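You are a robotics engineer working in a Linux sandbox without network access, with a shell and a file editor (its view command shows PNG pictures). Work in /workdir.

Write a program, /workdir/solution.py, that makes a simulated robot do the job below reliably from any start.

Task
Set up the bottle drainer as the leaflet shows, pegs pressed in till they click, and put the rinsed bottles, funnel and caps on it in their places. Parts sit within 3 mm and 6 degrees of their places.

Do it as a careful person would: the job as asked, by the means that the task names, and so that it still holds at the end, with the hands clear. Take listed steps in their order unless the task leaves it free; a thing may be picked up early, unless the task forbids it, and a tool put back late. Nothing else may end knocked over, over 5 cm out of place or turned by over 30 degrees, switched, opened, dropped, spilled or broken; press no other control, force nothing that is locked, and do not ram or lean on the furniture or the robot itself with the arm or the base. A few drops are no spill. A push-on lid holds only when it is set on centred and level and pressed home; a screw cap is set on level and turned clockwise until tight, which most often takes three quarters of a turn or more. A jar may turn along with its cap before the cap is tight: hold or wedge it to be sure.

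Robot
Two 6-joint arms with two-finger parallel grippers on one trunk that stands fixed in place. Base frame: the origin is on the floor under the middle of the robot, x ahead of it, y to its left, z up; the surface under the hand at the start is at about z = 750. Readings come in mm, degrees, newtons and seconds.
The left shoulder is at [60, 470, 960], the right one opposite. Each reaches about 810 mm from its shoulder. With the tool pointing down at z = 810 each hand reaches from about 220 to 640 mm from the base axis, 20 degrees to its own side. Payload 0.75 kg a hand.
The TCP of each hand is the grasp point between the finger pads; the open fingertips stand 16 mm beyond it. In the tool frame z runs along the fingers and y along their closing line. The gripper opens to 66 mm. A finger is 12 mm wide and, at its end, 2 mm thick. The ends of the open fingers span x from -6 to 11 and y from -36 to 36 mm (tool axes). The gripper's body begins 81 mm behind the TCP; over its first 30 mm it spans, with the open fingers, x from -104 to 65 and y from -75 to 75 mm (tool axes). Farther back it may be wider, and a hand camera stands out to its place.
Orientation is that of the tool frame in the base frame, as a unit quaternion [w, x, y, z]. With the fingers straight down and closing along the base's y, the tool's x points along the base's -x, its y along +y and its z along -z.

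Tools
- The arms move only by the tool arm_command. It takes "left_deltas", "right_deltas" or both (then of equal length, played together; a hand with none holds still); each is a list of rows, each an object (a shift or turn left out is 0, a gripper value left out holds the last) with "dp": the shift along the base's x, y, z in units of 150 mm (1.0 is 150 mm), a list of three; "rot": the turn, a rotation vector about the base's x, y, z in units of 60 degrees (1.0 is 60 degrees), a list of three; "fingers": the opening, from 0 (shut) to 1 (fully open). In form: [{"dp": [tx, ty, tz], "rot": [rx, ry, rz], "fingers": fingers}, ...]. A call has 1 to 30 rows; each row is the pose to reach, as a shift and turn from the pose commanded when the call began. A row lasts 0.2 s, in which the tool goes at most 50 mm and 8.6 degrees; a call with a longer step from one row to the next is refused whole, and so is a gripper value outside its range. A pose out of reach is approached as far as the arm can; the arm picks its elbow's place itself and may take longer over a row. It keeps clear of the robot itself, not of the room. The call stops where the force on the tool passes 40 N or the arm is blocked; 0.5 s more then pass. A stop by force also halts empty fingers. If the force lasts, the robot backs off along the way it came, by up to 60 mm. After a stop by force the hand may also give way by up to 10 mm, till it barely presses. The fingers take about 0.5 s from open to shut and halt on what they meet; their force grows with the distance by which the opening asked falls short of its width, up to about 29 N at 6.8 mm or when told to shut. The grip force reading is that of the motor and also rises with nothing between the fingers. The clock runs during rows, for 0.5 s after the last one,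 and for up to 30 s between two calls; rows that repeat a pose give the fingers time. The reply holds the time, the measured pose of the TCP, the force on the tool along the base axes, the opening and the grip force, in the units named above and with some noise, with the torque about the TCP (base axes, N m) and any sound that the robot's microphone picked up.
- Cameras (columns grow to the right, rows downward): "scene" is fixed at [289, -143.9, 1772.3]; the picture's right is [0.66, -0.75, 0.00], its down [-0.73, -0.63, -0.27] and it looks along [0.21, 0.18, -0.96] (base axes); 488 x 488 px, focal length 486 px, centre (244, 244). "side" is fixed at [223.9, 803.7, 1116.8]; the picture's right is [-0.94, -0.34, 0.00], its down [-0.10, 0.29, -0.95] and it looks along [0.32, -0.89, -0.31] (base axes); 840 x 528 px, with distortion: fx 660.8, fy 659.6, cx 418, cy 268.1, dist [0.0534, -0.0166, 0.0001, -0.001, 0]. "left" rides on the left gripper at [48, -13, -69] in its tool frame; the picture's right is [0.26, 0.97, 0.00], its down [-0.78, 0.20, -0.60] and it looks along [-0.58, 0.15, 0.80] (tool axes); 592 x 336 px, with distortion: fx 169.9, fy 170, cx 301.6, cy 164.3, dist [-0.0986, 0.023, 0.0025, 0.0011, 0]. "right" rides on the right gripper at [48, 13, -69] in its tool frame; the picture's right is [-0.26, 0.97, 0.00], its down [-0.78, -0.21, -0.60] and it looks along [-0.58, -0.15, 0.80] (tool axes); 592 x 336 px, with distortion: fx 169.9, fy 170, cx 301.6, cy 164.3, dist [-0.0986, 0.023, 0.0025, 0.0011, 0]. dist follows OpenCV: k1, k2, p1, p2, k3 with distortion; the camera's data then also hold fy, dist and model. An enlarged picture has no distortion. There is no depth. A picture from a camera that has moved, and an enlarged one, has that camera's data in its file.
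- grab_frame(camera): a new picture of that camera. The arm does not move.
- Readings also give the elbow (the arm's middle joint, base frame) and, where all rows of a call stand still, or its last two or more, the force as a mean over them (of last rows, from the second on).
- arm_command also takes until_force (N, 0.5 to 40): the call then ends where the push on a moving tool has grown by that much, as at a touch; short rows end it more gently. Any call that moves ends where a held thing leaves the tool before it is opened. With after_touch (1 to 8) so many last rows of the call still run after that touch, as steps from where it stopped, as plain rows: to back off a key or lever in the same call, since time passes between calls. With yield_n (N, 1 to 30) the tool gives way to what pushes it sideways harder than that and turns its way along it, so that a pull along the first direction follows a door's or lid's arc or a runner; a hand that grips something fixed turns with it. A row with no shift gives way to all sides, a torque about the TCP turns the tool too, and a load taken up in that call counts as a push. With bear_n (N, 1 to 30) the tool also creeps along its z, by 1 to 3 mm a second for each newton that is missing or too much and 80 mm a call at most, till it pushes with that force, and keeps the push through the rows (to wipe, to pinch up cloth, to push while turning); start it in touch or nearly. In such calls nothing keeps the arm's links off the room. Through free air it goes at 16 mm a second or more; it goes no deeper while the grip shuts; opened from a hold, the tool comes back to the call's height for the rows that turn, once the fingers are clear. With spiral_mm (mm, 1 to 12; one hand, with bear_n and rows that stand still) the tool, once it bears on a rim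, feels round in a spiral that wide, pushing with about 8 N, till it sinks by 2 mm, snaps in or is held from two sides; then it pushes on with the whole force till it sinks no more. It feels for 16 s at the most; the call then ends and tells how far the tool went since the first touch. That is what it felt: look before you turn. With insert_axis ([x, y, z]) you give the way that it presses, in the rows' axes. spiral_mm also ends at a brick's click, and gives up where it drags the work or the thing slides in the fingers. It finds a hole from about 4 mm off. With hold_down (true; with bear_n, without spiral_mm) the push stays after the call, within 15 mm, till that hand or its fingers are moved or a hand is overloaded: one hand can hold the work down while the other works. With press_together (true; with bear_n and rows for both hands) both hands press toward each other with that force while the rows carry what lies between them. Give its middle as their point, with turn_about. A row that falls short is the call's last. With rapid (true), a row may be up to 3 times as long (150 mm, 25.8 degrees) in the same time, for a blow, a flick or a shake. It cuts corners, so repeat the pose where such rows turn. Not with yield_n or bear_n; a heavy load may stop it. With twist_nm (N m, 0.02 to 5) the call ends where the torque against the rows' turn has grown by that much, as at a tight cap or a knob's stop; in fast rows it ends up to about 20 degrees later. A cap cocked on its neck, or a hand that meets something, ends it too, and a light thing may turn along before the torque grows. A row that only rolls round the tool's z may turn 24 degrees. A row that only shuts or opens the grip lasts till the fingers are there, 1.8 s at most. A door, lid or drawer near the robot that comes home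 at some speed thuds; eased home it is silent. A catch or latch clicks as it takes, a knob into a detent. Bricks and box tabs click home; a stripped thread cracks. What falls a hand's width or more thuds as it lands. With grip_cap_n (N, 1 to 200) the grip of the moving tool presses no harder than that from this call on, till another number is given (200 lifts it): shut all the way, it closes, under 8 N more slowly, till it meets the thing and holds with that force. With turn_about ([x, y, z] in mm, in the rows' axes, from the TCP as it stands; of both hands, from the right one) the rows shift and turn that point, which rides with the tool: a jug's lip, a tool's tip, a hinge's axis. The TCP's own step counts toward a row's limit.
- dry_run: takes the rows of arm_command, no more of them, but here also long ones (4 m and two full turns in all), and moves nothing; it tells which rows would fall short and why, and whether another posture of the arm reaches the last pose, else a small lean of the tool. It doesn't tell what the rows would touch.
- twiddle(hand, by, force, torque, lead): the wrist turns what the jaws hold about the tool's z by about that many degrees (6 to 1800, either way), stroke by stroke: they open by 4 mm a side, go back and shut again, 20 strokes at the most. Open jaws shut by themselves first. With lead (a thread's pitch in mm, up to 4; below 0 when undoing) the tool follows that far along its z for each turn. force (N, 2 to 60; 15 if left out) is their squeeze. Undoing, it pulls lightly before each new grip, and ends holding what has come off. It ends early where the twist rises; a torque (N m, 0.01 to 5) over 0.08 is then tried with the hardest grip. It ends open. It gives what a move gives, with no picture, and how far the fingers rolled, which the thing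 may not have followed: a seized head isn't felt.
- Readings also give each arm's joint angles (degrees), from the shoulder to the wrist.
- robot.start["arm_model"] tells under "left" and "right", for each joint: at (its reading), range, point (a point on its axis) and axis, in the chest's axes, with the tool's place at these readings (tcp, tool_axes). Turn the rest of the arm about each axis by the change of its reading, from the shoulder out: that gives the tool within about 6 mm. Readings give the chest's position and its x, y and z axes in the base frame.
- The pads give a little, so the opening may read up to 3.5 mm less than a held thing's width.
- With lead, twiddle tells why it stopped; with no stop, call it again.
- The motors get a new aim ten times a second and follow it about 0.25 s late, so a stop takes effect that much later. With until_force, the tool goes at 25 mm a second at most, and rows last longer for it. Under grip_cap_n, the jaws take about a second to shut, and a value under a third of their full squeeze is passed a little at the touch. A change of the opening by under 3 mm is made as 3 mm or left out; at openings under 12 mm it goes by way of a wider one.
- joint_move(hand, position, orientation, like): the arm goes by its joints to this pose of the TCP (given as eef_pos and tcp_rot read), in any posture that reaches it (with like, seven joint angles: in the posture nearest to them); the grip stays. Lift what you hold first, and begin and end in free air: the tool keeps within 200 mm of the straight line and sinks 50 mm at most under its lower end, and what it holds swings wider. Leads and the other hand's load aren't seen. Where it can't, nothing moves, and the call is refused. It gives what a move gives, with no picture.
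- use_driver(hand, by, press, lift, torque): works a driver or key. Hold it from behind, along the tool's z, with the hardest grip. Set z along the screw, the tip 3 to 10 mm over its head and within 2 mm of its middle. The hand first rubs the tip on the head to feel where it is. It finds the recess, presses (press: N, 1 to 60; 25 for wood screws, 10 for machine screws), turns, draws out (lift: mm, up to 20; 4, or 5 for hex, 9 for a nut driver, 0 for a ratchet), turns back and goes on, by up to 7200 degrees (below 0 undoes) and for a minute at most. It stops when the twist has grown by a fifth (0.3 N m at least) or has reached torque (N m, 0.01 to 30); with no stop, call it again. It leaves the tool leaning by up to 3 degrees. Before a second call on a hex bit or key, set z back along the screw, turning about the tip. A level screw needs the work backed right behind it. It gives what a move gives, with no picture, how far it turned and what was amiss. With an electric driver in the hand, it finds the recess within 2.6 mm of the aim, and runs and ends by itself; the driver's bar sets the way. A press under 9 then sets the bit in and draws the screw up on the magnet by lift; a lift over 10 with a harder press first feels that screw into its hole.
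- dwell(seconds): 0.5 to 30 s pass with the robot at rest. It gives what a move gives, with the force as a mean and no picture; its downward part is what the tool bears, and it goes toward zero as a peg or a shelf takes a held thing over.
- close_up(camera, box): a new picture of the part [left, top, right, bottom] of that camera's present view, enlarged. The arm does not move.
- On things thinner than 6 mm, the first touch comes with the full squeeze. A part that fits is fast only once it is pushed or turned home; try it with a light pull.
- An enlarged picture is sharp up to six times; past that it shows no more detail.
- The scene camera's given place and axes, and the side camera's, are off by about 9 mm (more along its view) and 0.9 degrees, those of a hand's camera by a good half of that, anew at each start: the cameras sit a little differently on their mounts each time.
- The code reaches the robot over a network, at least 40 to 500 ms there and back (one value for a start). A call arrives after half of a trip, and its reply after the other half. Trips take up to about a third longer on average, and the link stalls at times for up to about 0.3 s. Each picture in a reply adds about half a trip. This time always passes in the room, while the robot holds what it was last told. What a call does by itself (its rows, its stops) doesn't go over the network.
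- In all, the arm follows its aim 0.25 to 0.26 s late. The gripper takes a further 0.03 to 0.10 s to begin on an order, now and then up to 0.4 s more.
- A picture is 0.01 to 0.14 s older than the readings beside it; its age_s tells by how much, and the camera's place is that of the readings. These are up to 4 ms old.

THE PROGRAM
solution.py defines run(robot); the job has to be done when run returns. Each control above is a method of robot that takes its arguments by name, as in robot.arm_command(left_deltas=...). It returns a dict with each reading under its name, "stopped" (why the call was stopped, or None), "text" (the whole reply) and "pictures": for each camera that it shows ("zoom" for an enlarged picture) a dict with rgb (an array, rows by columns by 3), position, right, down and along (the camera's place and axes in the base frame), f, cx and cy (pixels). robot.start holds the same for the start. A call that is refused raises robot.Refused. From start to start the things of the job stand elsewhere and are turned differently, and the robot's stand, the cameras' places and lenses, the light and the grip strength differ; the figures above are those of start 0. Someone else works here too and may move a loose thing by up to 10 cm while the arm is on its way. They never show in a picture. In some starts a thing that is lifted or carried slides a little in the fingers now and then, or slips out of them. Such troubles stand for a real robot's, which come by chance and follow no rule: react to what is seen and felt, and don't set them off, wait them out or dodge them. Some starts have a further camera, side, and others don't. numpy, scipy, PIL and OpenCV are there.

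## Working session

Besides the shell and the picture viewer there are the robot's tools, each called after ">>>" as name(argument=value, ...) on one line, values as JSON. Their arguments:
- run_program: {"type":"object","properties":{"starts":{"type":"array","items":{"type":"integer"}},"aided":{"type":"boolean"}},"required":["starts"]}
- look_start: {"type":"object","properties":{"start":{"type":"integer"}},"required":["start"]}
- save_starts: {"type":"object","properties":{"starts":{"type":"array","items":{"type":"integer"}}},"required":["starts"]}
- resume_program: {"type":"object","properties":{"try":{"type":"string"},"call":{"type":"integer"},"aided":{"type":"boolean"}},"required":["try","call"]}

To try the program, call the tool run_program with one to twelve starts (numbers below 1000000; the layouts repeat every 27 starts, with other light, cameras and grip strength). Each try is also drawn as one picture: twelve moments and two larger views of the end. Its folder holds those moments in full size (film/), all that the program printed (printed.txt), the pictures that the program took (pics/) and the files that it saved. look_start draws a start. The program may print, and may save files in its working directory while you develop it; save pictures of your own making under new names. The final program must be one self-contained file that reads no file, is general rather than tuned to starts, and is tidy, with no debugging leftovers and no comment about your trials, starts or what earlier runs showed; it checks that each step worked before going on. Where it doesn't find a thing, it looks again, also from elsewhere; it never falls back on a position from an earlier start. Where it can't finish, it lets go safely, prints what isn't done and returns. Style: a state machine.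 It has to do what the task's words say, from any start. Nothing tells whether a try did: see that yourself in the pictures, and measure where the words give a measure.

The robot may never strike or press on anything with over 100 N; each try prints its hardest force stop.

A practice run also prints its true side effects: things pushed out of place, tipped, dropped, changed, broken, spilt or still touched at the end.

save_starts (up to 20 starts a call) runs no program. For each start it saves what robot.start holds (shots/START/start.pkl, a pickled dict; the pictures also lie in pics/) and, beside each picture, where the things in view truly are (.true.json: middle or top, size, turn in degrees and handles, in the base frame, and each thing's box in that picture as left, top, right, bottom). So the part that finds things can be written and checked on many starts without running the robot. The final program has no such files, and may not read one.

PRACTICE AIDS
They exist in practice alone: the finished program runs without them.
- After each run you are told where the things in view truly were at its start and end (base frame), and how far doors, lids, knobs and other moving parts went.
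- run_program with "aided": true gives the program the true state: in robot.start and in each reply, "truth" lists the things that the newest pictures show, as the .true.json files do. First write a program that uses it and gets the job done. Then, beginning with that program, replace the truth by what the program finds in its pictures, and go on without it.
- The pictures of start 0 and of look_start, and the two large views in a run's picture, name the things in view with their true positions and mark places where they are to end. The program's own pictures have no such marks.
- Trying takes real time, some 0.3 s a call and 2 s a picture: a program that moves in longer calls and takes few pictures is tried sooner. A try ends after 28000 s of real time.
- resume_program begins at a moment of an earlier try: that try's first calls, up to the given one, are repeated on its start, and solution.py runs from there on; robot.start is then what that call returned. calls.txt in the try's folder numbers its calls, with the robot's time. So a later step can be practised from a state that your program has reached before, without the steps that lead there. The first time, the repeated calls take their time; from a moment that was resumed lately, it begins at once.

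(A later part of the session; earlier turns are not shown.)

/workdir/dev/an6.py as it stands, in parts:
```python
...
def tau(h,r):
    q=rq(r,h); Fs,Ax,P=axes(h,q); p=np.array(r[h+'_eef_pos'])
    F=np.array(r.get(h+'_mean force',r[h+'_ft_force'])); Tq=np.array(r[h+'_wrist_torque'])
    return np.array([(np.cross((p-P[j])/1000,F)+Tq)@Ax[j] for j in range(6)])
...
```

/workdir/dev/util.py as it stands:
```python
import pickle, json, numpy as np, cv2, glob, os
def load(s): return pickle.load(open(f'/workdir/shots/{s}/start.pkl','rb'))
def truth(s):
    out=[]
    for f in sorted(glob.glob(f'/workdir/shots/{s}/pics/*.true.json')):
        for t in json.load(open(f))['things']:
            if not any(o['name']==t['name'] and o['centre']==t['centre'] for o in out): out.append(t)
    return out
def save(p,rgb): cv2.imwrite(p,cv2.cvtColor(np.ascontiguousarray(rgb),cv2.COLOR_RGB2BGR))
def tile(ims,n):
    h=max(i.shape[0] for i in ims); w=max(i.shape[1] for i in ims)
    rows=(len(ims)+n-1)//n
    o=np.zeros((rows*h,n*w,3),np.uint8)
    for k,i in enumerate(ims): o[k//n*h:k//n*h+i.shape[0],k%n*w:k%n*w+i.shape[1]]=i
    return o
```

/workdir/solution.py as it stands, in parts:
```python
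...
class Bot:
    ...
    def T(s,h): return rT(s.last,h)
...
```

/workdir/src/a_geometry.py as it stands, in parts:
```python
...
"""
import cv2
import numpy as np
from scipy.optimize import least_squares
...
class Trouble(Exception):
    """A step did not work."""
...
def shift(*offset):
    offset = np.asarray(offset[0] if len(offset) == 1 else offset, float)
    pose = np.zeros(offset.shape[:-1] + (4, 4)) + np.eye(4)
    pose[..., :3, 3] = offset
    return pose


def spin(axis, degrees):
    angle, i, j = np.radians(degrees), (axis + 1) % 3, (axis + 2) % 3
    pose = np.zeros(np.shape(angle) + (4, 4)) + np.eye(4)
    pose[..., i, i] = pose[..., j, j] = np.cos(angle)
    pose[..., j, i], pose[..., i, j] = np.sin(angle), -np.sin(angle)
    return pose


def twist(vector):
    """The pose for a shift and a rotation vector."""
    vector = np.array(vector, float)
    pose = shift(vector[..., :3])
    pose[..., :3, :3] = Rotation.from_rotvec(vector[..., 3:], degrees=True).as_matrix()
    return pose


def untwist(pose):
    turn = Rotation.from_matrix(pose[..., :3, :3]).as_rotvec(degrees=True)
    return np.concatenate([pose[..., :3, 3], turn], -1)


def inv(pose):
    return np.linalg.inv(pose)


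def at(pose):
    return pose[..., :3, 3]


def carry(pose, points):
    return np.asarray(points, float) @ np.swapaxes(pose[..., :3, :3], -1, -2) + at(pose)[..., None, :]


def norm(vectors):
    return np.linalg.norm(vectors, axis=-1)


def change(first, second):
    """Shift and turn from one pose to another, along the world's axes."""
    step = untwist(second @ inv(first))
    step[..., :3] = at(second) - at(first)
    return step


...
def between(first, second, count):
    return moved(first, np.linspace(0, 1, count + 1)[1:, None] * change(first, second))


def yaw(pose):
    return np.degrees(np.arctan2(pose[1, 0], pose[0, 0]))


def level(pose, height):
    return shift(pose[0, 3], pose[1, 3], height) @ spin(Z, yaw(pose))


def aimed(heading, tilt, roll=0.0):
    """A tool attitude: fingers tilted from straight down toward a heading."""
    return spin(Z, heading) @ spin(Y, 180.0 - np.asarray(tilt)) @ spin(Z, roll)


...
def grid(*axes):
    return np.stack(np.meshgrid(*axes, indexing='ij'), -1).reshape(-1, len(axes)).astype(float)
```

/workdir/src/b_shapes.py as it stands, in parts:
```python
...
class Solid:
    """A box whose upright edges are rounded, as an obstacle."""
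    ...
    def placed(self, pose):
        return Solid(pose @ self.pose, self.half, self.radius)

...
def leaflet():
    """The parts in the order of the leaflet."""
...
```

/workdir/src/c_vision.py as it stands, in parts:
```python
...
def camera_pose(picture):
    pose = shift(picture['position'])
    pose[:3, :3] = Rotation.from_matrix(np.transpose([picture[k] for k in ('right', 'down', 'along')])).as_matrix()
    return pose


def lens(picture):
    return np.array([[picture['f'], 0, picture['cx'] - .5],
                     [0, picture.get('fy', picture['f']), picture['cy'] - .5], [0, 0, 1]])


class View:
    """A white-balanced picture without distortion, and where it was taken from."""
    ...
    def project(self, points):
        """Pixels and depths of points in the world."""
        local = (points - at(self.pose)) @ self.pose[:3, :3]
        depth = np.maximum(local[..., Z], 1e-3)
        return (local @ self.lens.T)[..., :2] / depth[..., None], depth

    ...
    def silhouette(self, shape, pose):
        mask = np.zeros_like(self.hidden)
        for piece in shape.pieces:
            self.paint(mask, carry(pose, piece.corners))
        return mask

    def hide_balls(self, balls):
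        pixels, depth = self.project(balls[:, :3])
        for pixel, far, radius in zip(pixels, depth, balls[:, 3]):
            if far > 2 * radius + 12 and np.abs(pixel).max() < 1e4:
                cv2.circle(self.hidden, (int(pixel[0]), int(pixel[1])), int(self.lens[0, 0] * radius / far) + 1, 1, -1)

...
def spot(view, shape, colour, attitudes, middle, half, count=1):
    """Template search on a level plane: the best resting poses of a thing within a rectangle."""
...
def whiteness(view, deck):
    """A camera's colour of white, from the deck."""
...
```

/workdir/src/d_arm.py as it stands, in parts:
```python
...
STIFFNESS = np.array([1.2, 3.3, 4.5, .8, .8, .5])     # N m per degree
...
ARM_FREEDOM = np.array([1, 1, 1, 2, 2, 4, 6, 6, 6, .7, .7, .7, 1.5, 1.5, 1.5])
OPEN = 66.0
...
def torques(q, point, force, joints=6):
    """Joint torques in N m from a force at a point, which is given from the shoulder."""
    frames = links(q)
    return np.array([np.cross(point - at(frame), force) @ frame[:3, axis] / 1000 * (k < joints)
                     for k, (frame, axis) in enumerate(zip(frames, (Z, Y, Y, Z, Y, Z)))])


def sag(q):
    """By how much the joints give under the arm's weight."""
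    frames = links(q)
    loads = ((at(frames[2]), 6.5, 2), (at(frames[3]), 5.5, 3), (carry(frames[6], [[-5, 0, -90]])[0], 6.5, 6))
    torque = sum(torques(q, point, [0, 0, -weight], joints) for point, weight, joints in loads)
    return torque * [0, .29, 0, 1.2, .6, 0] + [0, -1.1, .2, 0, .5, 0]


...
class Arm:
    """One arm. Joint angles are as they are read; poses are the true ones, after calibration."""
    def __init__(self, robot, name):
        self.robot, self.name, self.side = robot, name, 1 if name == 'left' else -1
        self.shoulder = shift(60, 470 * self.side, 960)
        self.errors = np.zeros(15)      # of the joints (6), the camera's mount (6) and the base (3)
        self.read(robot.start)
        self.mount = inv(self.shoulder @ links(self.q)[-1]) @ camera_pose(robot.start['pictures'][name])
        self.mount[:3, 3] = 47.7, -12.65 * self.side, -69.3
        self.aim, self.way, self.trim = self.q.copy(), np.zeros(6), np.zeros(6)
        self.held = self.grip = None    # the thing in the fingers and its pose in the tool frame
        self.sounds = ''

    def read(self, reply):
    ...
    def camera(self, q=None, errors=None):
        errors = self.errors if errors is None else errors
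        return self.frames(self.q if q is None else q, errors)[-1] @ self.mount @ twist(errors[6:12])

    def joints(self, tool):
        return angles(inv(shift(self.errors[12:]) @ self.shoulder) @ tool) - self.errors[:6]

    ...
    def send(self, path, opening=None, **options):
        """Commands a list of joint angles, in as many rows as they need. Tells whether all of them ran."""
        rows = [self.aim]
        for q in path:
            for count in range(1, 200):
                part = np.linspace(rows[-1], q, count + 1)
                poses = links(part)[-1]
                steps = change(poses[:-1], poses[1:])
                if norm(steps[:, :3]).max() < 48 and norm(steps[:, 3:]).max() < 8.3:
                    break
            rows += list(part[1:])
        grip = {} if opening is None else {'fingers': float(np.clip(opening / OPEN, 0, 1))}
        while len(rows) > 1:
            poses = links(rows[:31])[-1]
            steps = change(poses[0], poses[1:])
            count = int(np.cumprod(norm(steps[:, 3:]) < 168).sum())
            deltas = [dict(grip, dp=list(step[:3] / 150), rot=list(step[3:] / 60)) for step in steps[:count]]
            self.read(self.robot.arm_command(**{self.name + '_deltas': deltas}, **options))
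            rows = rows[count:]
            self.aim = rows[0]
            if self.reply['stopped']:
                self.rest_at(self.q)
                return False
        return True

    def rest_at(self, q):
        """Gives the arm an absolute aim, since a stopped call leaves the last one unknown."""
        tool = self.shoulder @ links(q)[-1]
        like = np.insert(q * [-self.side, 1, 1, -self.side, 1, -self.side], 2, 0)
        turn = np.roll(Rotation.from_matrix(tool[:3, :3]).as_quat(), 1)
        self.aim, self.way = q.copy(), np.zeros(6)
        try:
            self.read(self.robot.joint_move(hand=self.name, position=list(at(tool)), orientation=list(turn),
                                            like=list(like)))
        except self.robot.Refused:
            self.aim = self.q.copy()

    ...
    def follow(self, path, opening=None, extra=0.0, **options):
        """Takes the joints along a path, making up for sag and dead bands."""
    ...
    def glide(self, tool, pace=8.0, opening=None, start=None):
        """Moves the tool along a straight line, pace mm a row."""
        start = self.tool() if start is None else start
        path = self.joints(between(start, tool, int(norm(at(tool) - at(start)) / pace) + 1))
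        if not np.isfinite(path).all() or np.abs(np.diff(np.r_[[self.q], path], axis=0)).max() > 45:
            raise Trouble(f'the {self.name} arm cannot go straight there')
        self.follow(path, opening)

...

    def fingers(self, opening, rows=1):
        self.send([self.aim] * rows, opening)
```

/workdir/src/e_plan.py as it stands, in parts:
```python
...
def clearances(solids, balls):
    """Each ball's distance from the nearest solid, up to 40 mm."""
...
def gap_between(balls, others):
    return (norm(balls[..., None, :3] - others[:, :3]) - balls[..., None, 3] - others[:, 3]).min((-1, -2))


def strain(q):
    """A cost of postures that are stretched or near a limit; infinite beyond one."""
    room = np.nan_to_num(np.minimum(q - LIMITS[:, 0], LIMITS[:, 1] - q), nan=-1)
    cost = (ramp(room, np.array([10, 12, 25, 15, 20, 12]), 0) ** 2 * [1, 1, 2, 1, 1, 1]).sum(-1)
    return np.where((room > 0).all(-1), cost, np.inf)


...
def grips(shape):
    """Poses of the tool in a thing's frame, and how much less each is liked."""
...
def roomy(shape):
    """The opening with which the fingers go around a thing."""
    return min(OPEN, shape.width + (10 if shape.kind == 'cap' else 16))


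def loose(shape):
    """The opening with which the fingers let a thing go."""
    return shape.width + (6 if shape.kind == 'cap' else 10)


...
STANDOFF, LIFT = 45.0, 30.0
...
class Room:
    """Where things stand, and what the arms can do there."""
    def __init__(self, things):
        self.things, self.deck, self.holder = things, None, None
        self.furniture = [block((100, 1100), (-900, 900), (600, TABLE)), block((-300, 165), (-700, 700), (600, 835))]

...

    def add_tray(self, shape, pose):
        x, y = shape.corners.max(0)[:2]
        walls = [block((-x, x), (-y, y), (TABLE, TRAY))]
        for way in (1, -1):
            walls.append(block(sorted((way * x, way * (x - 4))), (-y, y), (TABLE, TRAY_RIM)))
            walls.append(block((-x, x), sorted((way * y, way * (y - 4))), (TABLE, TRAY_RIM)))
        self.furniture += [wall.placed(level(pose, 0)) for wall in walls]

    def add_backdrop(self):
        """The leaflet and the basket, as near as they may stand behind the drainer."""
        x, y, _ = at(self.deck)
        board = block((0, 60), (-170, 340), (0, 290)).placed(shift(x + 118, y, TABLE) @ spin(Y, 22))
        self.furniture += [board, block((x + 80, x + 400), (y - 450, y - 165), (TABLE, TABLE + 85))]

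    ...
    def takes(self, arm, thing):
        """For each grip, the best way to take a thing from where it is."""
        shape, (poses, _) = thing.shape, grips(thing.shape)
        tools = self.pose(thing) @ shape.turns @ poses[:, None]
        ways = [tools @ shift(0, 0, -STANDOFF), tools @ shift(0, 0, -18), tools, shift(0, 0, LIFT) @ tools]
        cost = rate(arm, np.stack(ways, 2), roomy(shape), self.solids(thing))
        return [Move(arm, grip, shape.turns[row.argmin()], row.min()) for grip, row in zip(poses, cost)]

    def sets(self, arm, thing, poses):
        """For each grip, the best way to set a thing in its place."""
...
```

```bash
cd /workdir/src; cat >> e_plan.py <<'E'
def route(room, arm, goal, other, opening=None):
    """Waypoints to some joint angles that keep clear of everything; the shoulder lifts the arm as needed."""
    solids, others = room.solids(arm.held), other.balls()
    lifts = grid([0, 4, 8, 13, 19, 27], [0, 4, 8, 13, 19, 27])
    best = None
    for lift in lifts[np.argsort(lifts.sum(1) + lifts.max(1) / 2)]:
        corners = [arm.q, arm.q - lift[0] * np.eye(6)[1], goal - lift[1] * np.eye(6)[1], goal]
        q = np.concatenate([np.linspace(a, b, 2 + int(np.abs(b - a).max() / 2)) for a, b in zip(corners, corners[1:])])
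        balls = arm.balls(q, max(arm.opening, opening or 0))
        gaps = clearances(solids, balls).min(-1)
        gaps[::3] = np.minimum(gaps[::3], gap_between(balls[::3, ::3], others[::3]) - 10)
        gone = np.r_[0, np.cumsum(norm(np.diff(at(arm.tool(q)), axis=0)))]
        needed = np.minimum(25, np.minimum(gaps[0] - 3 + .2 * gone, gaps[-1] - 3 + .2 * (gone[-1] - gone)))
        spare = (gaps - needed).min()
        if best is None or spare > best[0]:
            best = spare, [corners[k + 1] for k in (0, 1) if lift[k] for _ in range(2)]
        if spare >= 0:
            break
    if best[0] < -18:
        raise Trouble(f'there is no free way for the {arm.name} arm')
    return best[1]


def lookouts(room, arm, target, distances, lowest):
    """Postures in which a hand's camera sees a point past the fingers, and the lines of sight."""
    attitudes = aimed(*grid(np.arange(-180, 180, 20), np.arange(0, 91, 15), np.arange(-180, 180, 30)).T)
    sight = attitudes[:, :3, :3] @ [-.15, 0, .989]
    steep = -sight[:, Z] > np.sin(np.radians(lowest))
    attitudes, sight = attitudes[steep], sight[steep]
    eyes = np.concatenate([shift(target - far * sight) @ attitudes for far in distances])
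    q, sight = arm.joints(eyes @ shift(-at(arm.mount))), np.tile(sight, (len(distances), 1))
    good = strain(q) < 1.2
    good[good] = clearances(room.solids(), arm.balls(q[good], OPEN)[:, ::2]).min(-1) > 38
    return q[good], sight[good]


def telling_postures(arm, q, deck, count):
    """Those among some postures whose pictures of the deck tell most about an arm's errors."""
    loose_errors = ARM_FREEDOM * np.r_[np.ones(12), 10, 10, 1]
    seen = np.array([inv(arm.camera(q, arm.errors + step)) @ deck for step in .01 * np.diag(loose_errors)])
    slopes = np.moveaxis(untwist(inv(inv(arm.camera(q)) @ deck) @ seen), 0, -1) / .01
    news = np.einsum('nia,nib,i->nab', slopes, slopes, np.array([.4, .4, .6, .15, .15, .08]) ** -2.)
    known, chosen, last = np.eye(15), [], arm.q
    for _ in range(count):
        gain = np.linalg.slogdet(known + news)[1] - np.abs(q - last).max(1) / 150
        known, last = known + news[gain.argmax()], q[gain.argmax()]
        chosen.append(last)
    ordered = [arm.q]
    while chosen:
        ordered.append(chosen.pop(int(np.argmin([np.abs(p - ordered[-1]).max() for p in chosen]))))
    return ordered[1:]


def calibrate(arms, sightings, deck):
    """Fits the arms' errors and the deck's pose to the deck as their cameras saw it."""
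    def unpack(values):
        errors = dict(zip(arms, values[3:].reshape(-1, 15) * ARM_FREEDOM))
        return errors, deck @ twist([20 * values[0], 20 * values[1], 0, 0, 0, 2 * values[2]])

    def misses(values):
        errors, pose = unpack(values)
        return np.concatenate([values] + [weight @ untwist(inv(arm.camera(q, errors[arm]) @ seen) @ pose)
                                          for arm, q, seen, weight in sightings])
    start = np.concatenate([np.zeros(3)] + [arm.errors / ARM_FREEDOM for arm in arms])
    result = least_squares(misses, start, loss='soft_l1', f_scale=2, max_nfev=25, xtol=1e-4)
    errors, pose = unpack(result.x)
    for arm in arms:
        arm.errors = errors[arm]
    return pose, np.abs(result.fun[len(start):].reshape(-1, 6)).max(1)


E
cat > f_work.py <<'E'
# ---------------------------------------------------------------- the work

RESTING = [8, 8, .8, .4, .4, 5]
IN_HAND = [4, .8, 4, 1.5, 5, 3]


def attitudes(shape, floor=TRAY, steps=30):
    """The ways in which a thing lies on a level surface."""
    if shape.kind == 'bottle':
        rest = shift(0, 0, floor + shape.corners[:, X].max()) @ spin(Y, -90)
    else:
        rest = shift(0, 0, floor)
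    return spin(Z, np.arange(1 if shape.round else steps) * 360 / steps) @ rest


class Eyes:
    """Takes pictures and finds things in them."""

    def __init__(self, robot, arms, room):
        self.robot, self.arms, self.room = robot, arms, room
        self.scene = camera_pose(robot.start['pictures']['scene'])
        self.white = {camera: np.array([212., 212., 192.]) for camera in ('scene', 'left', 'right')}

    def look(self, camera, points, whole=False):
        """A view of some points, enlarged as far as they allow; the arms are masked out."""
        pose = self.scene if camera == 'scene' else self.arms[camera].camera()
        first = self.robot.start['pictures'][camera]
        size, local = np.array(first['rgb'].shape[1::-1]), carry(inv(pose), points)
        local[:, Z] = np.maximum(local[:, Z], np.abs(local[:, :2]).max(1) / 2)
        pixels = cv2.projectPoints(local, np.zeros(3), np.zeros(3), lens(first), first.get('dist'))[0][:, 0]
        low, high = np.clip(pixels.min(0) - 8, 0, size), np.clip(pixels.max(0) + 8, 0, size)
        half = size * max(((high - low) / size).max(), 1 / 6) / 2
        if whole or half[X] > .42 * size[X]:
            picture = self.robot.grab_frame(camera=camera)['pictures'][camera]
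        else:
            middle = np.clip((low + high) / 2, half + .01, size - half - .01)
            picture = self.robot.close_up(camera=camera, box=[*middle - half, *middle + half])['pictures']['zoom']
        view = View(picture, pose, self.white[camera])
        view.camera = camera
        for arm in self.arms.values():
            balls = arm.balls(load=False) + [0, 0, 0, 1.5 if arm.name == camera else 4]
            view.hide_balls(balls[view.project(balls[:, :3])[1] < local[:, Z].max()])
        return view

    def around(self, shape, pose, margin):
        box = grid(*np.transpose([shape.corners.min(0), shape.corners.max(0)]))
        return (carry(pose, box)[:, None] + margin * np.r_[np.eye(3), -np.eye(3)]).reshape(-1, 3)

    def without_clutter(self, view, thing, point):
        """The view with the things masked out that may stand between the camera and a point."""
        masked = copy.copy(view)
        masked.hidden, cover = view.hidden.copy(), np.zeros_like(view.hidden)
        for other in self.room.things:
            pose = self.room.pose(other)
            if other is not thing and pose is not None:
                middle = carry(pose, [other.shape.middle])[0]
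                if point is None or norm(middle - at(view.pose)) < norm(point - at(view.pose)):
                    cover |= view.silhouette(other.shape, pose)
        masked.hidden |= cv2.dilate(cover, np.ones((5, 5)))
        return masked

    def fit(self, views, thing, guess, spread, about=None, reach=6.0):
        middle = carry(guess, [thing.shape.middle])[0]
        views = [self.without_clutter(view, thing, middle) for view in views]
        return Fit(views, thing.shape, thing.colour, guess, spread, about, reach)

    def fit_deck(self, view, guess, spread, reach):
        return Fit([self.without_clutter(view, None, None)], DRAINER, 'white', guess, spread, guess, reach)

    def search_deck(self, view, middle, half, turns, spread):
        """Finds the drainer in a view from a rough idea of where it is."""
        hits = spot(view, DRAINER, 'white', shift(0, 0, DECK) @ spin(Z, turns), middle, half)
        self.white[view.camera] = whiteness(view, hits[0][1])
        view.rgb = (view.raw / self.white[view.camera]).astype(np.float32)
        fits = [self.fit_deck(view, pose, spread, 12) for _, pose in hits[:3]]
        return max(fits, key=lambda fit: fit.support)

    def region(self, xs, ys):
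        """A scene view of a rectangle around the drainer, with its middle and half size."""
        limits = np.array([xs, ys], float) + at(self.room.deck)[:2, None]
        view = self.look('scene', grid(*limits, [TABLE, TABLE + 60]))
        return view, limits.mean(1), np.ptp(limits, axis=1) / 2 - 20

    def search(self, region, shape, colour, poses, count=1, tries=4):
        """Fits of a shape at the likeliest spots of a region, the best first."""
        view, middle, half = region
        hits = spot(view, shape, colour, poses, middle, half, count)[:max(tries, count)]
        fits = [Fit([view], shape, colour, pose, [8, 8, 2, .4, .4, 6], reach=5) for score, pose in hits if score > .15]
        return sorted(fits, key=lambda fit: -fit.support)


class Job:
    """The state machine. Each state is a method that returns the next one."""

    def __init__(self, robot):
        self.left, self.right = Arm(robot, 'left'), Arm(robot, 'right')
        self.room = Room(leaflet())
        self.eyes = Eyes(robot, {'left': self.left, 'right': self.right}, self.room)

    def other(self, arm):
        return self.left if arm is self.right else self.right

    def parking(self, arm):
        return arm.joints(shift(250, 590 * arm.side, 1090) @ aimed(0, 0))

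    def travel(self, arm, q, opening=None):
        if np.abs(q - arm.q).max() > 4:
            arm.follow(route(self.room, arm, q, self.other(arm), opening) + [q], opening)

    def approach(self, arm, tool, onward, opening=None):
        """Travels to a pose and comes to rest near it."""
        q = arm.joints(tool)
        if not np.isfinite(q).all():
            raise Trouble(f'the {arm.name} arm cannot reach there')
        path = route(self.room, arm, q, self.other(arm), opening)
        arm.settle(tool, onward, rounds=1, path=path, opening=opening)

    def survey(self):
        """Finds the drainer, the trays and the parts in the scene camera's pictures."""
        eyes, room = self.eyes, self.room
        for arm in (self.right, self.left):
            arm.rest_at(self.parking(arm))
        view = eyes.look('scene', grid([260, 740], [-330, 230], [TABLE]))
        fit = eyes.search_deck(view, (500, -50), (160, 170), np.arange(-12, 13, 4), [15, 15, 12, 1, 1, 4])
        fit = eyes.fit_deck(eyes.look('scene', eyes.around(DRAINER, fit.pose, 15)), fit.pose, [5, 5, 9, 1, 1, 2], 4)
        if fit.support < .5:
            raise Trouble('the drainer is not to be seen')
        room.deck = level(fit.pose, DECK)
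        eyes.scene = room.deck @ inv(fit.pose) @ eyes.scene
        room.add_backdrop()
        left, right = eyes.region((-260, 160), (90, 480)), eyes.region((-270, 140), (-480, -90))
        square = shift(0, 0, TRAY_RIM) @ spin(Z, np.arange(-9, 10, 3))
        room.add_tray(BOTTLE_TRAY, eyes.search(left, BOTTLE_TRAY, 'black', square)[0].pose)
        tray = level(eyes.search(right, PARTS_TRAY, 'blue', square)[0].pose, 770)
        room.add_tray(PARTS_TRAY, tray)
        holder = Fit([right[0]], HOLDER, 'black', tray @ shift(76, 0, 0), RESTING, reach=6).pose
        room.furniture += [solid.placed(holder) for solid in HOLDER.solids]
        pegs = [thing for thing in room.things if thing.shape.kind == 'peg']
        for k, thing in enumerate(pegs):
            thing.pose = level(holder, 770) @ shift(0, 100 - 40 * k, 0)
        caps = eyes.search(right, CAP, 'white', attitudes(CAP), count=8)[:5]
        for thing in room.things:
            if thing.shape is CAP:
                thing.pose = caps.pop(0).pose if caps else None
            elif thing.pose is None:
                fits = eyes.search(right if thing.shape is RAIL else left, thing.shape, thing.colour,
                                   attitudes(thing.shape))
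                thing.pose = fits[0].pose if fits else None
        return self.learn_arms

    def learn_arms(self):
        """Each hand's camera looks at the deck from several postures, which shows its arm's errors."""
        eyes, room, arms = self.eyes, self.room, [self.right, self.left]
        sightings, deck = [], room.deck
        for arm in arms:
            q, _ = lookouts(room, arm, at(deck), (230, 290, 360), 42)
            for posture in telling_postures(arm, q, deck, 6):
                self.travel(arm, posture)
                arm.fingers(OPEN, rows=2)
                doubt = 18 if sum(s[0] is arm for s in sightings) > 1 else 45
                view = eyes.look(arm.name, eyes.around(DRAINER, deck, doubt))
                fit = eyes.search_deck(view, at(deck), (doubt + 10,) * 2, yaw(deck) + np.arange(-8, 9, 4),
                                       [20, 20, 15, 4, 4, 5])
                if fit.support > .6:
                    doubts = inv(fit.information) + np.diag([.3, .3, .3, .05, .05, .05]) ** 2
                    sightings.append((arm, arm.q, inv(view.pose) @ fit.pose, np.linalg.cholesky(inv(doubts)).T))
                    deck, misses = calibrate(arms, sightings, deck)
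            if arm is self.right:
                self.travel(arm, self.parking(arm))
        correction = deck @ inv(room.deck)
        eyes.scene = correction @ eyes.scene
        room.move(correction)
        return self.choose

    def station(self, watcher, worker, ways, points):
        """Puts the idle hand's camera where it sees some points from the side, clear of the working hand."""
        room, target = self.room, (at(self.room.deck) + points.mean(0)) / 2
        q, sight = lookouts(room, watcher, target, (300, 370, 440), 24)
        here = watcher.camera()
        toward = (target - at(here)) / norm(target - at(here))
        if norm(target - at(here)) < 480 and toward @ watcher.tool()[:3, :3] @ [-.15, 0, .989] > .985:
            q, sight = np.r_[[watcher.q], q], np.r_[[toward], sight]
        hand = worker.balls(worker.joints(ways), load=False)
        lens_places = at(watcher.camera(q))
        lines = points + np.linspace(.08, .6, 14)[:, None, None] * (lens_places[:, None, None] - points)
        lines = np.concatenate([lines, np.zeros(lines.shape[:-1] + (1,))], -1)
        blocked = clearances(room.solids(worker.held), lines).min(1) < 3
        blocked = blocked | (gap_between(np.moveaxis(lines, 1, 2), hand[0, ::2]) < 3)
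        own = points.mean(0) - at(worker.camera(worker.joints(ways[0])))
        cost = (strain(q) + 4 * blocked.mean(1) + 2.5 * (sight @ own / norm(own)) ** 2 + (sight[:, Z] + .6) ** 2 * 6
                + norm(lens_places - target) / 200 + np.minimum(np.abs(q - watcher.q).max(1), 8 + np.abs(q - watcher.q).max(1) / 10) / 10)
        for k in np.argsort(cost):
            if gap_between(watcher.balls(q[k])[::2], hand[:, ::2].reshape(-1, 4)) > 45:
                return self.travel(watcher, q[k])
        self.travel(watcher, self.parking(watcher))

    def take(self, thing, move):
        """Looks at a thing from close by, grips it and lifts it."""
        arm, shape, guess = move.arm, thing.shape, self.room.pose(thing)
        tool = guess @ move.turn @ move.grip
        onward = 20 * tool[:3, Z]
        self.approach(arm, tool @ shift(0, 0, -STANDOFF), onward, roomy(shape))
        view = self.eyes.look(arm.name, self.eyes.around(shape, guess, 12))
        fit = self.eyes.fit([view], thing, guess, RESTING)
        if fit.support < .5:
            raise Trouble(f'the {thing.name} is not where it was')
        tool = fit.pose @ move.turn @ move.grip
        arm.settle(tool @ shift(0, 0, -28), onward, within=1.5, rounds=2)
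        arm.nudge(tool)
        arm.fingers(0)
        if not shape.width - 6 < arm.opening < shape.width + 3:
            raise Trouble(f'the fingers did not close on the {thing.name}')
        arm.held, arm.grip = thing, inv(arm.tool()) @ fit.pose
        thing.pose = thing.seat = None
        arm.glide(shift(0, 0, LIFT) @ arm.tool())

    def measure(self, arm):
        """Finds the deck and the held thing with both hands' cameras. Returns the deck as this arm meets it."""
        eyes, room, thing = self.eyes, self.room, arm.held
        guess = arm.tool() @ arm.grip
        points = np.r_[eyes.around(DRAINER, room.deck, 0), eyes.around(thing.shape, guess, 5)]
        side, own = eyes.look(self.other(arm).name, points), eyes.look(arm.name, points, whole=True)
        decks = []
        for view, spread, reach in ((side, [3, 3, 1, .25, .25, 1], 5), (own, [1.5, 1.5, 1, .25, .25, .3], 2.5)):
            masked = copy.copy(view)
            masked.hidden = view.hidden | cv2.dilate(view.silhouette(thing.shape, guess), np.ones((15, 15)))
            fit = eyes.fit_deck(masked, room.deck, spread, reach)
            decks.append(fit.pose if fit.support > .45 and fit.seen > 50 else room.deck)
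            if view is side:
                room.deck = level(decks[0], DECK)
        side.pose = decks[1] @ inv(decks[0]) @ side.pose
        fit = eyes.fit([own, side], thing, guess, IN_HAND, arm.tool())
        arm.grip = inv(arm.tool()) @ fit.pose
        return decks[1]

    def choose(self):
        return None


def run(robot):
    state = Job(robot).survey
    while state:
        state = state()
E
python - <<'E'
s=open('a_geometry.py').read(); s=s.replace("import cv2\n","import copy\n\nimport cv2\n"); open('a_geometry.py','w').write(s)
s=open('e_plan.py').read()
s=s.replace("    def add_tray(",'''    def move(self, correction):
        self.deck, self.furniture = correction @ self.deck, [solid.placed(correction) for solid in self.furniture]
        for thing in self.things:
            thing.pose = None if thing.pose is None else correction @ thing.pose

    def add_tray(''')
open('e_plan.py','w').write(s)
s=open('d_arm.py').read()
s=s.replace("    def fingers(",'''    def nudge(self, tool, pace=6.0):
        """Goes on a short way from rest, by the joints' steps from where they are."""
        path = self.joints(between(self.tool(), tool, int(norm(at(tool) - at(self.tool())) / pace) + 1))
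        if not np.isfinite(path).all() or not self.send(self.aim + path - self.q):
            raise Trouble(f'the {self.name} arm could not go on')

    def fingers(''')
open('d_arm.py','w').write(s)
E
cd ../dev; cat > build.py <<'E'
import sys,glob
src=''.join(open(f).read() for f in sorted(glob.glob('/workdir/src/[a-z]_*.py')))
for f in sys.argv[1:]: src+='\n\n'+open('/workdir/dev/'+f).read()
open('/workdir/solution.py','w').write(src.rstrip()+'\n'); compile(src,'solution.py','exec'); print(len(src.splitlines()),'lines')
E
cat > hooks.py <<'E'
# ---- development hooks
import pickle,time,traceback,os
np.set_printoptions(precision=2,suppress=True,linewidth=200)
class G: fits=[]; views=[]; calls=[]; job=None; t=0; n=0; truth={}
class Spy:
    def __init__(s,r): s.r=r; s.start=r.start; s.Refused=r.Refused
    def __getattr__(s,name):
        def call(**kw):
            G.n+=1; r=getattr(s.r,name)(**kw); G.t=r.get('time',G.t)
            if r.get('truth'): G.truth=r['truth']
            if name in('arm_command','joint_move'):
                extra=[l for l in r['text'].split('\n') if not l.startswith(('left','right','time','chest'))]
                if extra: say('  reply:',' | '.join(extra))
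            else: G.pic=r['pictures']
            return r
        return call
def say(*a): print('[%d %.0f]'%(G.n,G.t),*a,flush=True)
_look=Eyes.look
def look(s,camera,*a,**k):
    v=_look(s,camera,*a,**k); v.id=len(G.views)
    G.views.append(dict(n=G.n,camera=camera,jpg=cv2.imencode('.png',v.raw)[1],lens=v.lens,q={h:x.q.copy() for h,x in s.arms.items()},opening={h:x.opening for h,x in s.arms.items()},truth=G.truth,pose=v.pose.copy()))
    return v
Eyes.look=look
_fit=Fit.__init__
def fit(s,views,shape,colour,guess,spread,about=None,reach=6.,**k):
    _fit(s,views,shape,colour,guess,spread,about,reach,**k)
    name=[k for k,v in globals().items() if v is shape][0]
    G.fits.append(dict(n=G.n,views=[(v.id,v.pose.copy(),cv2.imencode('.png',v.hidden)[1],G.job.eyes.white[v.camera].copy()) for v in views],shape=name,colour=colour,guess=guess,spread=spread,about=about,reach=reach,pose=s.pose,support=s.support,seen=s.seen))
    say('    fit#%d'%(len(G.fits)-1),name,colour,[v.camera for v in views],'sup %.2f/%d'%(s.support,s.seen),s.step)
Fit.__init__=fit
_send=Arm.send
def send(s,path,opening=None,**k):
    a0=s.aim.copy(); ok=_send(s,path,opening,**k)
    G.calls.append(dict(n=G.n,t=G.t,h=s.name,path=np.array(path),a0=a0,aim=s.aim.copy(),q=s.q.copy(),way=s.way.copy(),trim=s.trim.copy(),opening=s.opening,held=s.held and s.held.name,F=s.reply[s.name+'_ft_force'],M=s.reply[s.name+'_wrist_torque'],who=traceback.extract_stack()[-2].name))
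    return ok
Arm.send=send
_settle=Arm.settle
def settle(s,tool,*a,**k):
    n=G.n; _settle(s,tool,*a,**k); say('    settle',s.name,G.n-n,'err',change(tool,s.tool()),'q',s.q.round(0))
Arm.settle=settle
def state_of(j):
    return dict(arms={a.name:{k:getattr(a,k) for k in('errors','mount','aim','way','trim','grip')}|{'held':a.held and a.held.name} for a in(j.left,j.right)},
      deck=j.room.deck,furniture=[(s.pose,s.half,s.radius) for s in j.room.furniture],things={t.name:(t.pose,t.seat) for t in j.room.things},scene=j.eyes.scene,white=dict(j.eyes.white),
      extra={k:v for k,v in vars(j).items() if isinstance(v,(np.ndarray,float,int))})
def restore(j,st):
    for a in(j.left,j.right):
        d=dict(st['arms'][a.name]); h=d.pop('held'); vars(a).update(d); a.held=h and [t for t in j.room.things if t.name==h][0]
    j.room.deck=st['deck']; j.room.furniture=[Solid(*s) for s in st['furniture']]; j.eyes.scene=st['scene']; j.eyes.white=st['white']; vars(j).update(st['extra'])
    for t in j.room.things: t.pose,t.seat=st['things'][t.name]
STATES={}
def mark(name): STATES[G.n]=pickle.loads(pickle.dumps(state_of(G.job))); say('==',name,'cpu %.0f'%time.process_time())
def dump(): pickle.dump(dict(views=G.views,fits=G.fits,calls=G.calls,states=STATES),open('log.pkl','wb'))
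def dev(body):
    def run(robot):
        G.job=Job(Spy(robot))
        try: body(G.job)
        except Exception: traceback.print_exc(file=__import__('sys').stdout)
        finally: dump()
    return run
def thing(name): return [t for t in G.job.room.things if t.name==name][0]
def best(j,arm,t):
    P,like=grips(t.shape); T=j.room.takes(arm,t); S=j.room.sets(arm,t,P)
    c=[a.cost+b.cost+l for a,b,l in zip(T,S,like)]; i=int(np.argmin(c)); say('plan',t.name,arm.name,'%.2f'%c[i],i); return T[i],S[i]
E
cat > exp4.py <<'E'
def body(j):
    j.survey(); mark('surveyed')
    for t in j.room.things: say(t.name,None if t.pose is None else carry(t.pose,[t.shape.middle])[0])
    j.learn_arms(); mark('calibrated')
    for a in(j.right,j.left): say(a.name,a.errors)
    say('deck',at(j.room.deck),yaw(j.room.deck))
    t=thing('right long peg'); arm=j.right; take,put=best(j,arm,t)
    j.take(t,take); mark('taken'); say('opening',arm.opening)
    tool=lambda deck,h: shift(0,0,h)@deck@t.place@put.turn@inv(arm.grip)
    ways=np.array([tool(j.room.deck,h) for h in(30,0)])
    j.station(j.left,arm,ways,carry(j.room.deck@t.place,[[0,0,0],[0,0,25],[0,0,45]]))
    j.approach(arm,ways[0],np.array([0,0,-12.]))
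    deck=j.measure(arm); mark('measured')
    j.eyes.look('left',j.eyes.around(t.shape,arm.tool()@arm.grip,25))
    j.eyes.look('right',carry(arm.tool()@arm.grip,grid([-15,15],[-15,15],[-35,15])))
    arm.settle(tool(deck,18),np.array([0,0,-12.]),within=.5,rounds=4)
    deck=j.measure(arm); mark('settled')
    rel=lambda: untwist(inv(deck@t.place@put.turn)@arm.tool()@arm.grip)
    say('rel',rel())
    arm.nudge(tool(deck,4),3); say('down',rel(),arm.reply['right_ft_force']); mark('down')
    base=arm.aim.copy(); q0=arm.q.copy()
    point=at(arm.tool()@arm.grip)-at(arm.shoulder)
    for f in(4,8,12,16,20,24,28):
        ok=arm.send([base+torques(q0+arm.errors[:6],point,[0,0,-g])/STIFFNESS for g in(f-2,f,f)])
        say('press',f,rel(),arm.reply['right_ft_force'],arm.opening)
        if not ok or 'click' in arm.reply['text']: break
    j.eyes.look('left',j.eyes.around(t.shape,arm.tool()@arm.grip,25))
    arm.send(np.linspace(arm.aim,arm.q-sag(arm.q),4)); say('eased',rel(),arm.reply['right_ft_force'])
    arm.fingers(loose(t.shape)); say('open',rel()); arm.held=None; t.seat=t.place
    arm.glide(arm.tool()@shift(0,0,-40))
    for c in('left','right'): j.eyes.fit([j.eyes.look(c,j.eyes.around(t.shape,j.room.pose(t),10))],t,j.room.pose(t),[2,2,5,1,1,1])
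    mark('placed')
run=dev(body)
E
python build.py hooks.py exp4.py; python - <<'E'
from util import *
print(min(min(load(s)['left_eef_pos'][2],load(s)['right_eef_pos'][2]) for s in os.listdir('../shots')))
E
```

```text
1232 lines
954.6
```

>>> run_program(starts=[13], aided=true)

```text
start 13: the program ran to its end; ended at 5 s after 6 calls; force stops 0; side effects: none; picture: runs/013_start13/film.png
truly, at the start (base frame, mm): bottle drainer middle [427.0, -9.0, 762.0], turned -93.0 degrees; cap rail middle [366.0, -294.0, 768.0], turned -90.0 degrees; rinsed pink bottle middle [462.0, 368.0, 771.0], turned -93.0 degrees; rinsed cap middle [300.0, -198.0, 763.0], turned -90.0 degrees; rinsed green bottle middle [458.0, 293.0, 771.0], turned -93.0 degrees; rinsed cap middle [300.0, -246.0, 763.0], turned -90.0 degrees; rinsed orange bottle middle [303.0, 301.0, 769.0], turned -93.0 degrees; rinsed cap middle [300.0, -294.0, 763.0], turned -90.0 degrees; rinsed purple bottle middle [300.0, 226.0, 769.0], turned -93.0 degrees; rinsed cap middle [300.0, -342.0, 763.0], turned -90.0 degrees; rinsed yellow bottle middle [307.0, 376.0, 769.0], turned -93.0 degrees; rinsed cap middle [300.0, -390.0, 763.0], turned -90.0 degrees; small funnel middle [462.0, 219.0, 787.0], turned -93.0 degrees; long peg middle [428.0, -194.0, 830.0], turned -90.0 degrees; long peg middle [428.0, -234.0, 830.0], turned -90.0 degrees; long peg middle [428.0, -274.0, 830.0], turned -90.0 degrees
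truly, at the end (base frame, mm): bottle drainer middle [427.0, -9.0, 762.0], turned -93.0 degrees; cap rail middle [366.0, -294.0, 768.0], turned -90.0 degrees; rinsed pink bottle middle [462.0, 368.0, 771.0], turned -93.0 degrees; rinsed cap middle [300.0, -198.0, 763.0], turned -90.0 degrees; rinsed green bottle middle [458.0, 293.0, 771.0], turned -93.0 degrees; rinsed cap middle [300.0, -246.0, 763.0], turned -90.0 degrees; rinsed orange bottle middle [303.0, 301.0, 769.0], turned -93.0 degrees; rinsed cap middle [300.0, -294.0, 763.0], turned -90.0 degrees; rinsed purple bottle middle [300.0, 226.0, 769.0], turned -93.0 degrees; rinsed cap middle [300.0, -342.0, 763.0], turned -90.0 degrees; rinsed yellow bottle middle [307.0, 376.0, 769.0], turned -93.0 degrees; rinsed cap middle [300.0, -390.0, 763.0], turned -90.0 degrees; small funnel middle [462.0, 219.0, 787.0], turned -93.0 degrees; long peg middle [428.0, -194.0, 830.0], turned -90.0 degrees; long peg middle [428.0, -234.0, 830.0], turned -90.0 degrees; long peg middle [428.0, -274.0, 830.0], turned -90.0 degrees
 SMALL_BOTTLE orange ['scene'] sup 0.96/185 [ 1.27 -0.83  0.24  0.04  0.05 -3.4 ]
[6 5]     fit#39 SMALL_BOTTLE orange ['scene'] sup 0.52/183 [-2.01  5.56 -0.02  0.   -0.01 -2.58]
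[6 5]     fit#40 SMALL_BOTTLE orange ['scene'] sup 0.26/186 [-2.47  2.72 -0.04 -0.    0.   -0.74]
[6 5]     fit#41 SMALL_BOTTLE orange ['scene'] sup 0.95/186 [1.26 0.53 0.26 0.04 0.02 8.35]
[6 5]     fit#42 SMALL_BOTTLE yellow ['scene'] sup 0.21/106 [ 0.54  6.11  0.19 -0.01 -0.03 14.15]
[6 5]     fit#43 SMALL_BOTTLE yellow ['scene'] sup 0.36/110 [-2.39  9.01  0.33 -0.   -0.03 11.22]
[6 5]     fit#44 SMALL_BOTTLE yellow ['scene'] sup 0.34/116 [ 2.54  9.12  0.3  -0.    0.   -0.46]
[6 5]     fit#45 SMALL_BOTTLE yellow ['scene'] sup 0.44/186 [-0.61  4.9  -0.09 -0.   -0.01 -2.16]
[6 5] == surveyed cpu 3
[6 5] left long peg [ 410.99 -187.84  830.  ]
[6 5] middle long peg [ 410.7  -227.84  830.  ]
[6 5] right long peg [ 410.41 -267.84  830.  ]
[6 5] cap rail [ 348.95 -287.8   766.46]
[6 5] left short peg [ 410.12 -307.84  813.  ]
[6 5] middle short peg [ 409.83 -347.84  813.  ]
[6 5] right short peg [ 409.55 -387.84  813.  ]
[6 5] funnel [450.14 226.9  787.62]
[6 5] green bottle [446.81 300.97 772.  ]
[6 5] pink bottle [451.19 375.71 772.09]
[6 5] purple bottle [287.3  235.65 769.33]
[6 5] orange bottle [291.29 310.7  769.74]
[6 5] yellow bottle [295.08 385.84 769.41]
[6 5] cap 1 [ 282.86 -334.3   762.82]
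[6 5] cap 2 [ 283.12 -285.99  762.73]
[6 5] cap 3 [ 283.97 -189.64  762.78]
[6 5] cap 4 [ 282.47 -382.46  762.72]
[6 5] cap 5 [ 283.53 -237.82  762.75]
Traceback (most recent call last):
  File "solution.py", line 1190, in run
    try: body(G.job)
         ~~~~^^^^^^^
  File "solution.py", line 1203, in body
    j.learn_arms(); mark('calibrated')
    ~~~~~~~~~~~~^^
  File "solution.py", line 1046, in learn_arms
    for posture in telling_postures(arm, q, deck, 6):
                   ~~~~~~~~~~~~~~~~^^^^^^^^^^^^^^^^^
  File "solution.py", line 859, in telling_postures
    slopes = np.moveaxis(untwist(inv(inv(arm.camera(q)) @ deck) @ seen), 0, -1) / .01
                         ~~~~~~~^^^^^^^^^^^^^^^^^^^^^^^^^^^^^^^^^^^^^^^
  File "solution.py", line 45, in untwist
    turn = Rotation.from_matrix(pose[..., :3, :3]).as_rotvec(degrees=True)
           ~~~~~~~~~~~~~~~~~~~~^^^^^^^^^^^^^^^^^^^
  File "scipy/spatial/transform/_rotation.pyx", line 1128, in scipy.spatial.transform._rotation.Rotation.from_matrix
ValueError: Expected `matrix` to have shape (3, 3) or (N, 3, 3), got (15, 477, 3, 3)
```

```bash
cd /workdir; cat $(ls -d runs/* | tail -1)/printed.txt | cut -c1-200
```

```text
[3 5]     fit#0 DRAINER white ['scene'] sup 1.00/568 [-0.8   1.1   2.09  0.44  0.32  0.7 ]
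[3 5]     fit#1 DRAINER white ['scene'] sup 1.00/568 [-0.72 -1.7   2.1   0.44  0.3  -3.29]
[3 5]     fit#2 DRAINER white ['scene'] sup 1.00/568 [-0.87  1.04  2.09  0.44  0.33  4.7 ]
[4 5]     fit#3 DRAINER white ['scene'] sup 1.00/568 [-0.13  0.01 -0.65  0.17  0.02 -0.01]
[6 5]     fit#4 BOTTLE_TRAY black ['scene'] sup 0.95/160 [-0.17  1.7  -1.08 -0.38  0.3  -0.34]
[6 5]     fit#5 BOTTLE_TRAY black ['scene'] sup 0.95/160 [-0.17  1.7  -1.07 -0.38  0.31  2.65]
[6 5]     fit#6 BOTTLE_TRAY black ['scene'] sup 0.95/160 [-0.18  1.7  -1.08 -0.39  0.29 -3.34]
[6 5]     fit#7 BOTTLE_TRAY black ['scene'] sup 0.95/160 [-0.17  1.69 -1.07 -0.37  0.32  5.66]
[6 5]     fit#8 PARTS_TRAY blue ['scene'] sup 0.93/160 [-1.46 -1.93 -2.3   0.42  0.28 -0.52]
[6 5]     fit#9 PARTS_TRAY blue ['scene'] sup 0.93/160 [-1.47 -1.93 -2.31  0.42  0.26  2.47]
[6 5]     fit#10 PARTS_TRAY blue ['scene'] sup 0.93/160 [-1.45 -1.93 -2.29  0.41  0.29 -3.52]
[6 5]     fit#11 PARTS_TRAY blue ['scene'] sup 0.93/160 [-1.46 -1.93 -2.3   0.43  0.25  5.47]
[6 5]     fit#12 HOLDER black ['scene'] sup 0.86/160 [-7.17  0.18 -0.25  0.05  0.27  0.11]
[6 5]     fit#13 CAP white ['scene'] sup 0.98/85 [ 0.17  0.09 -0.18 -0.03 -0.    6.32]
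[6 5]     fit#14 CAP white ['scene'] sup 0.96/85 [ 0.44  0.4  -0.27 -0.02  0.01 -8.86]
[6 5]     fit#15 CAP white ['scene'] sup 0.86/85 [ 0.79  0.94 -0.28 -0.03 -0.    8.4 ]
[6 5]     fit#16 CAP white ['scene'] sup 0.86/85 [ 0.84  0.57 -0.25 -0.    0.01 -8.  ]
[6 5]     fit#17 CAP white ['scene'] sup 0.89/85 [ 0.28 -0.25 -0.22 -0.03  0.01 -7.61]
[6 5]     fit#18 CAP white ['scene'] sup 0.39/85 [-0.58 -0.88 -0.02 -0.05  0.    0.43]
[6 5]     fit#19 CAP white ['scene'] sup 0.35/85 [-0.43  1.69 -0.02 -0.04 -0.02  0.04]
[6 5]     fit#20 CAP white ['scene'] sup 0.47/85 [ 1.14  0.83 -0.02 -0.05 -0.01  0.11]
[6 5]     fit#21 RAIL teal ['scene'] sup 0.59/160 [ 0.26  0.04 -2.04  0.17  0.03 -0.44]
[6 5]     fit#22 RAIL teal ['scene'] sup 0.59/160 [ 0.26  0.04 -2.04  0.17  0.03 -0.44]
[6 5]     fit#23 RAIL teal ['scene'] sup 0.14/160 [-1.18  0.05 -0.39  0.03  0.01 -2.52]
[6 5]     fit#24 RAIL teal ['scene'] sup 0.14/160 [-1.18  0.05 -0.39  0.03  0.01 -2.52]
[6 5]     fit#25 FUNNEL red ['scene'] sup 1.00/129 [ 2.85 -1.61  0.62 -0.09  0.07 -4.14]
[6 5]     fit#26 BIG_BOTTLE green ['scene'] sup 0.78/192 [ 0.44 -1.79  1.    0.08  0.05 -3.27]
[6 5]     fit#27 BIG_BOTTLE green ['scene'] sup 0.34/193 [-0.58  3.37  0.3   0.01 -0.01 -7.3 ]
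[6 5]     fit#28 BIG_BOTTLE green ['scene'] sup 0.54/193 [ 1.52  0.16  1.19  0.04  0.01 -3.44]
[6 5]     fit#29 BIG_BOTTLE green ['scene'] sup 0.31/190 [-0.91  1.05  0.59  0.01 -0.02 -1.6 ]
[6 5]     fit#30 BIG_BOTTLE pink ['scene'] sup 0.84/192 [ 0.79 -1.66  1.09  0.11  0.05 -3.49]
[6 5]     fit#31 BIG_BOTTLE pink ['scene'] sup 0.33/192 [-0.15  3.52  0.05  0.   -0.02 -5.61]
[6 5]     fit#32 BIG_BOTTLE pink ['scene'] sup 0.27/191 [ 0.18 -2.13 -0.07  0.    0.03 -3.96]
[6 5]     fit#33 BIG_BOTTLE pink ['scene'] sup 0.84/192 [ -1.23   8.36   1.22   0.1    0.08 -15.41]
[6 5]     fit#34 SMALL_BOTTLE purple ['scene'] sup 0.91/186 [ 1.62 -0.76 -0.15  0.    0.01 -3.36]
[6 5]     fit#35 SMALL_BOTTLE purple ['scene'] sup 0.92/185 [ 1.53 -0.79 -0.17  0.   -0.    8.48]
[6 5]     fit#36 SMALL_BOTTLE purple ['scene'] sup 0.47/186 [-0.66  2.69 -0.62 -0.   -0.01 -2.4 ]
[6 5]     fit#37 SMALL_BOTTLE purple ['scene'] sup 0.50/187 [ 2.16  0.7  -0.37  0.01 -0.01  0.44]
[6 5]     fit#38 SMALL_BOTTLE orange ['scene'] sup 0.96/185 [ 1.27 -0.83  0.24  0.04  0.05 -3.4 ]
[6 5]     fit#39 SMALL_BOTTLE orange ['scene'] sup 0.52/183 [-2.01  5.56 -0.02  0.   -0.01 -2.58]
[6 5]     fit#40 SMALL_BOTTLE orange ['scene'] sup 0.26/186 [-2.47  2.72 -0.04 -0.    0.   -0.74]
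[6 5]     fit#41 SMALL_BOTTLE orange ['scene'] sup 0.95/186 [1.26 0.53 0.26 0.04 0.02 8.35]
[6 5]     fit#42 SMALL_BOTTLE yellow ['scene'] sup 0.21/106 [ 0.54  6.11  0.19 -0.01 -0.03 14.15]
[6 5]     fit#43 SMALL_BOTTLE yellow ['scene'] sup 0.36/110 [-2.39  9.01  0.33 -0.   -0.03 11.22]
[6 5]     fit#44 SMALL_BOTTLE yellow ['scene'] sup 0.34/116 [ 2.54  9.12  0.3  -0.    0.   -0.46]
[6 5]     fit#45 SMALL_BOTTLE yellow ['scene'] sup 0.44/186 [-0.61  4.9  -0.09 -0.   -0.01 -2.16]
[6 5] == surveyed cpu 3
[6 5] left long peg [ 410.99 -187.84  830.  ]
[6 5] middle long peg [ 410.7  -227.84  830.  ]
[6 5] right long peg [ 410.41 -267.84  830.  ]
[6 5] cap rail [ 348.95 -287.8   766.46]
[6 5] left short peg [ 410.12 -307.84  813.  ]
[6 5] middle short peg [ 409.83 -347.84  813.  ]
[6 5] right short peg [ 409.55 -387.84  813.  ]
[6 5] funnel [450.14 226.9  787.62]
[6 5] green bottle [446.81 300.97 772.  ]
[6 5] pink bottle [451.19 375.71 772.09]
[6 5] purple bottle [287.3  235.65 769.33]
[6 5] orange bottle [291.29 310.7  769.74]
[6 5] yellow bottle [295.08 385.84 769.41]
[6 5] cap 1 [ 282.86 -334.3   762.82]
[6 5] cap 2 [ 283.12 -285.99  762.73]
[6 5] cap 3 [ 283.97 -189.64  762.78]
[6 5] cap 4 [ 282.47 -382.46  762.72]
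[6 5] cap 5 [ 283.53 -237.82  762.75]
Traceback (most recent call last):
  File "solution.py", line 1190, in run
    try: body(G.job)
         ~~~~^^^^^^^
  File "solution.py", line 1203, in body
    j.learn_arms(); mark('calibrated')
    ~~~~~~~~~~~~^^
  File "solution.py", line 1046, in learn_arms
    for posture in telling_postures(arm, q, deck, 6):
                   ~~~~~~~~~~~~~~~~^^^^^^^^^^^^^^^^^
  File "solution.py", line 859, in telling_postures
    slopes = np.moveaxis(untwist(inv(inv(arm.camera(q)) @ deck) @ seen), 0, -1) / .01
                         ~~~~~~~^^^^^^^^^^^^^^^^^^^^^^^^^^^^^^^^^^^^^^^
  File "solution.py", line 45, in untwist
    turn = Rotation.from_matrix(pose[..., :3, :3]).as_rotvec(degrees=True)
           ~~~~~~~~~~~~~~~~~~~~^^^^^^^^^^^^^^^^^^^
  File "scipy/spatial/transform/_rotation.pyx", line 1128, in scipy.spatial.transform._rotation.Rotation.from_matrix
ValueError: Expected `matrix` to have shape (3, 3) or (N, 3, 3), got (15, 477, 3, 3)
```

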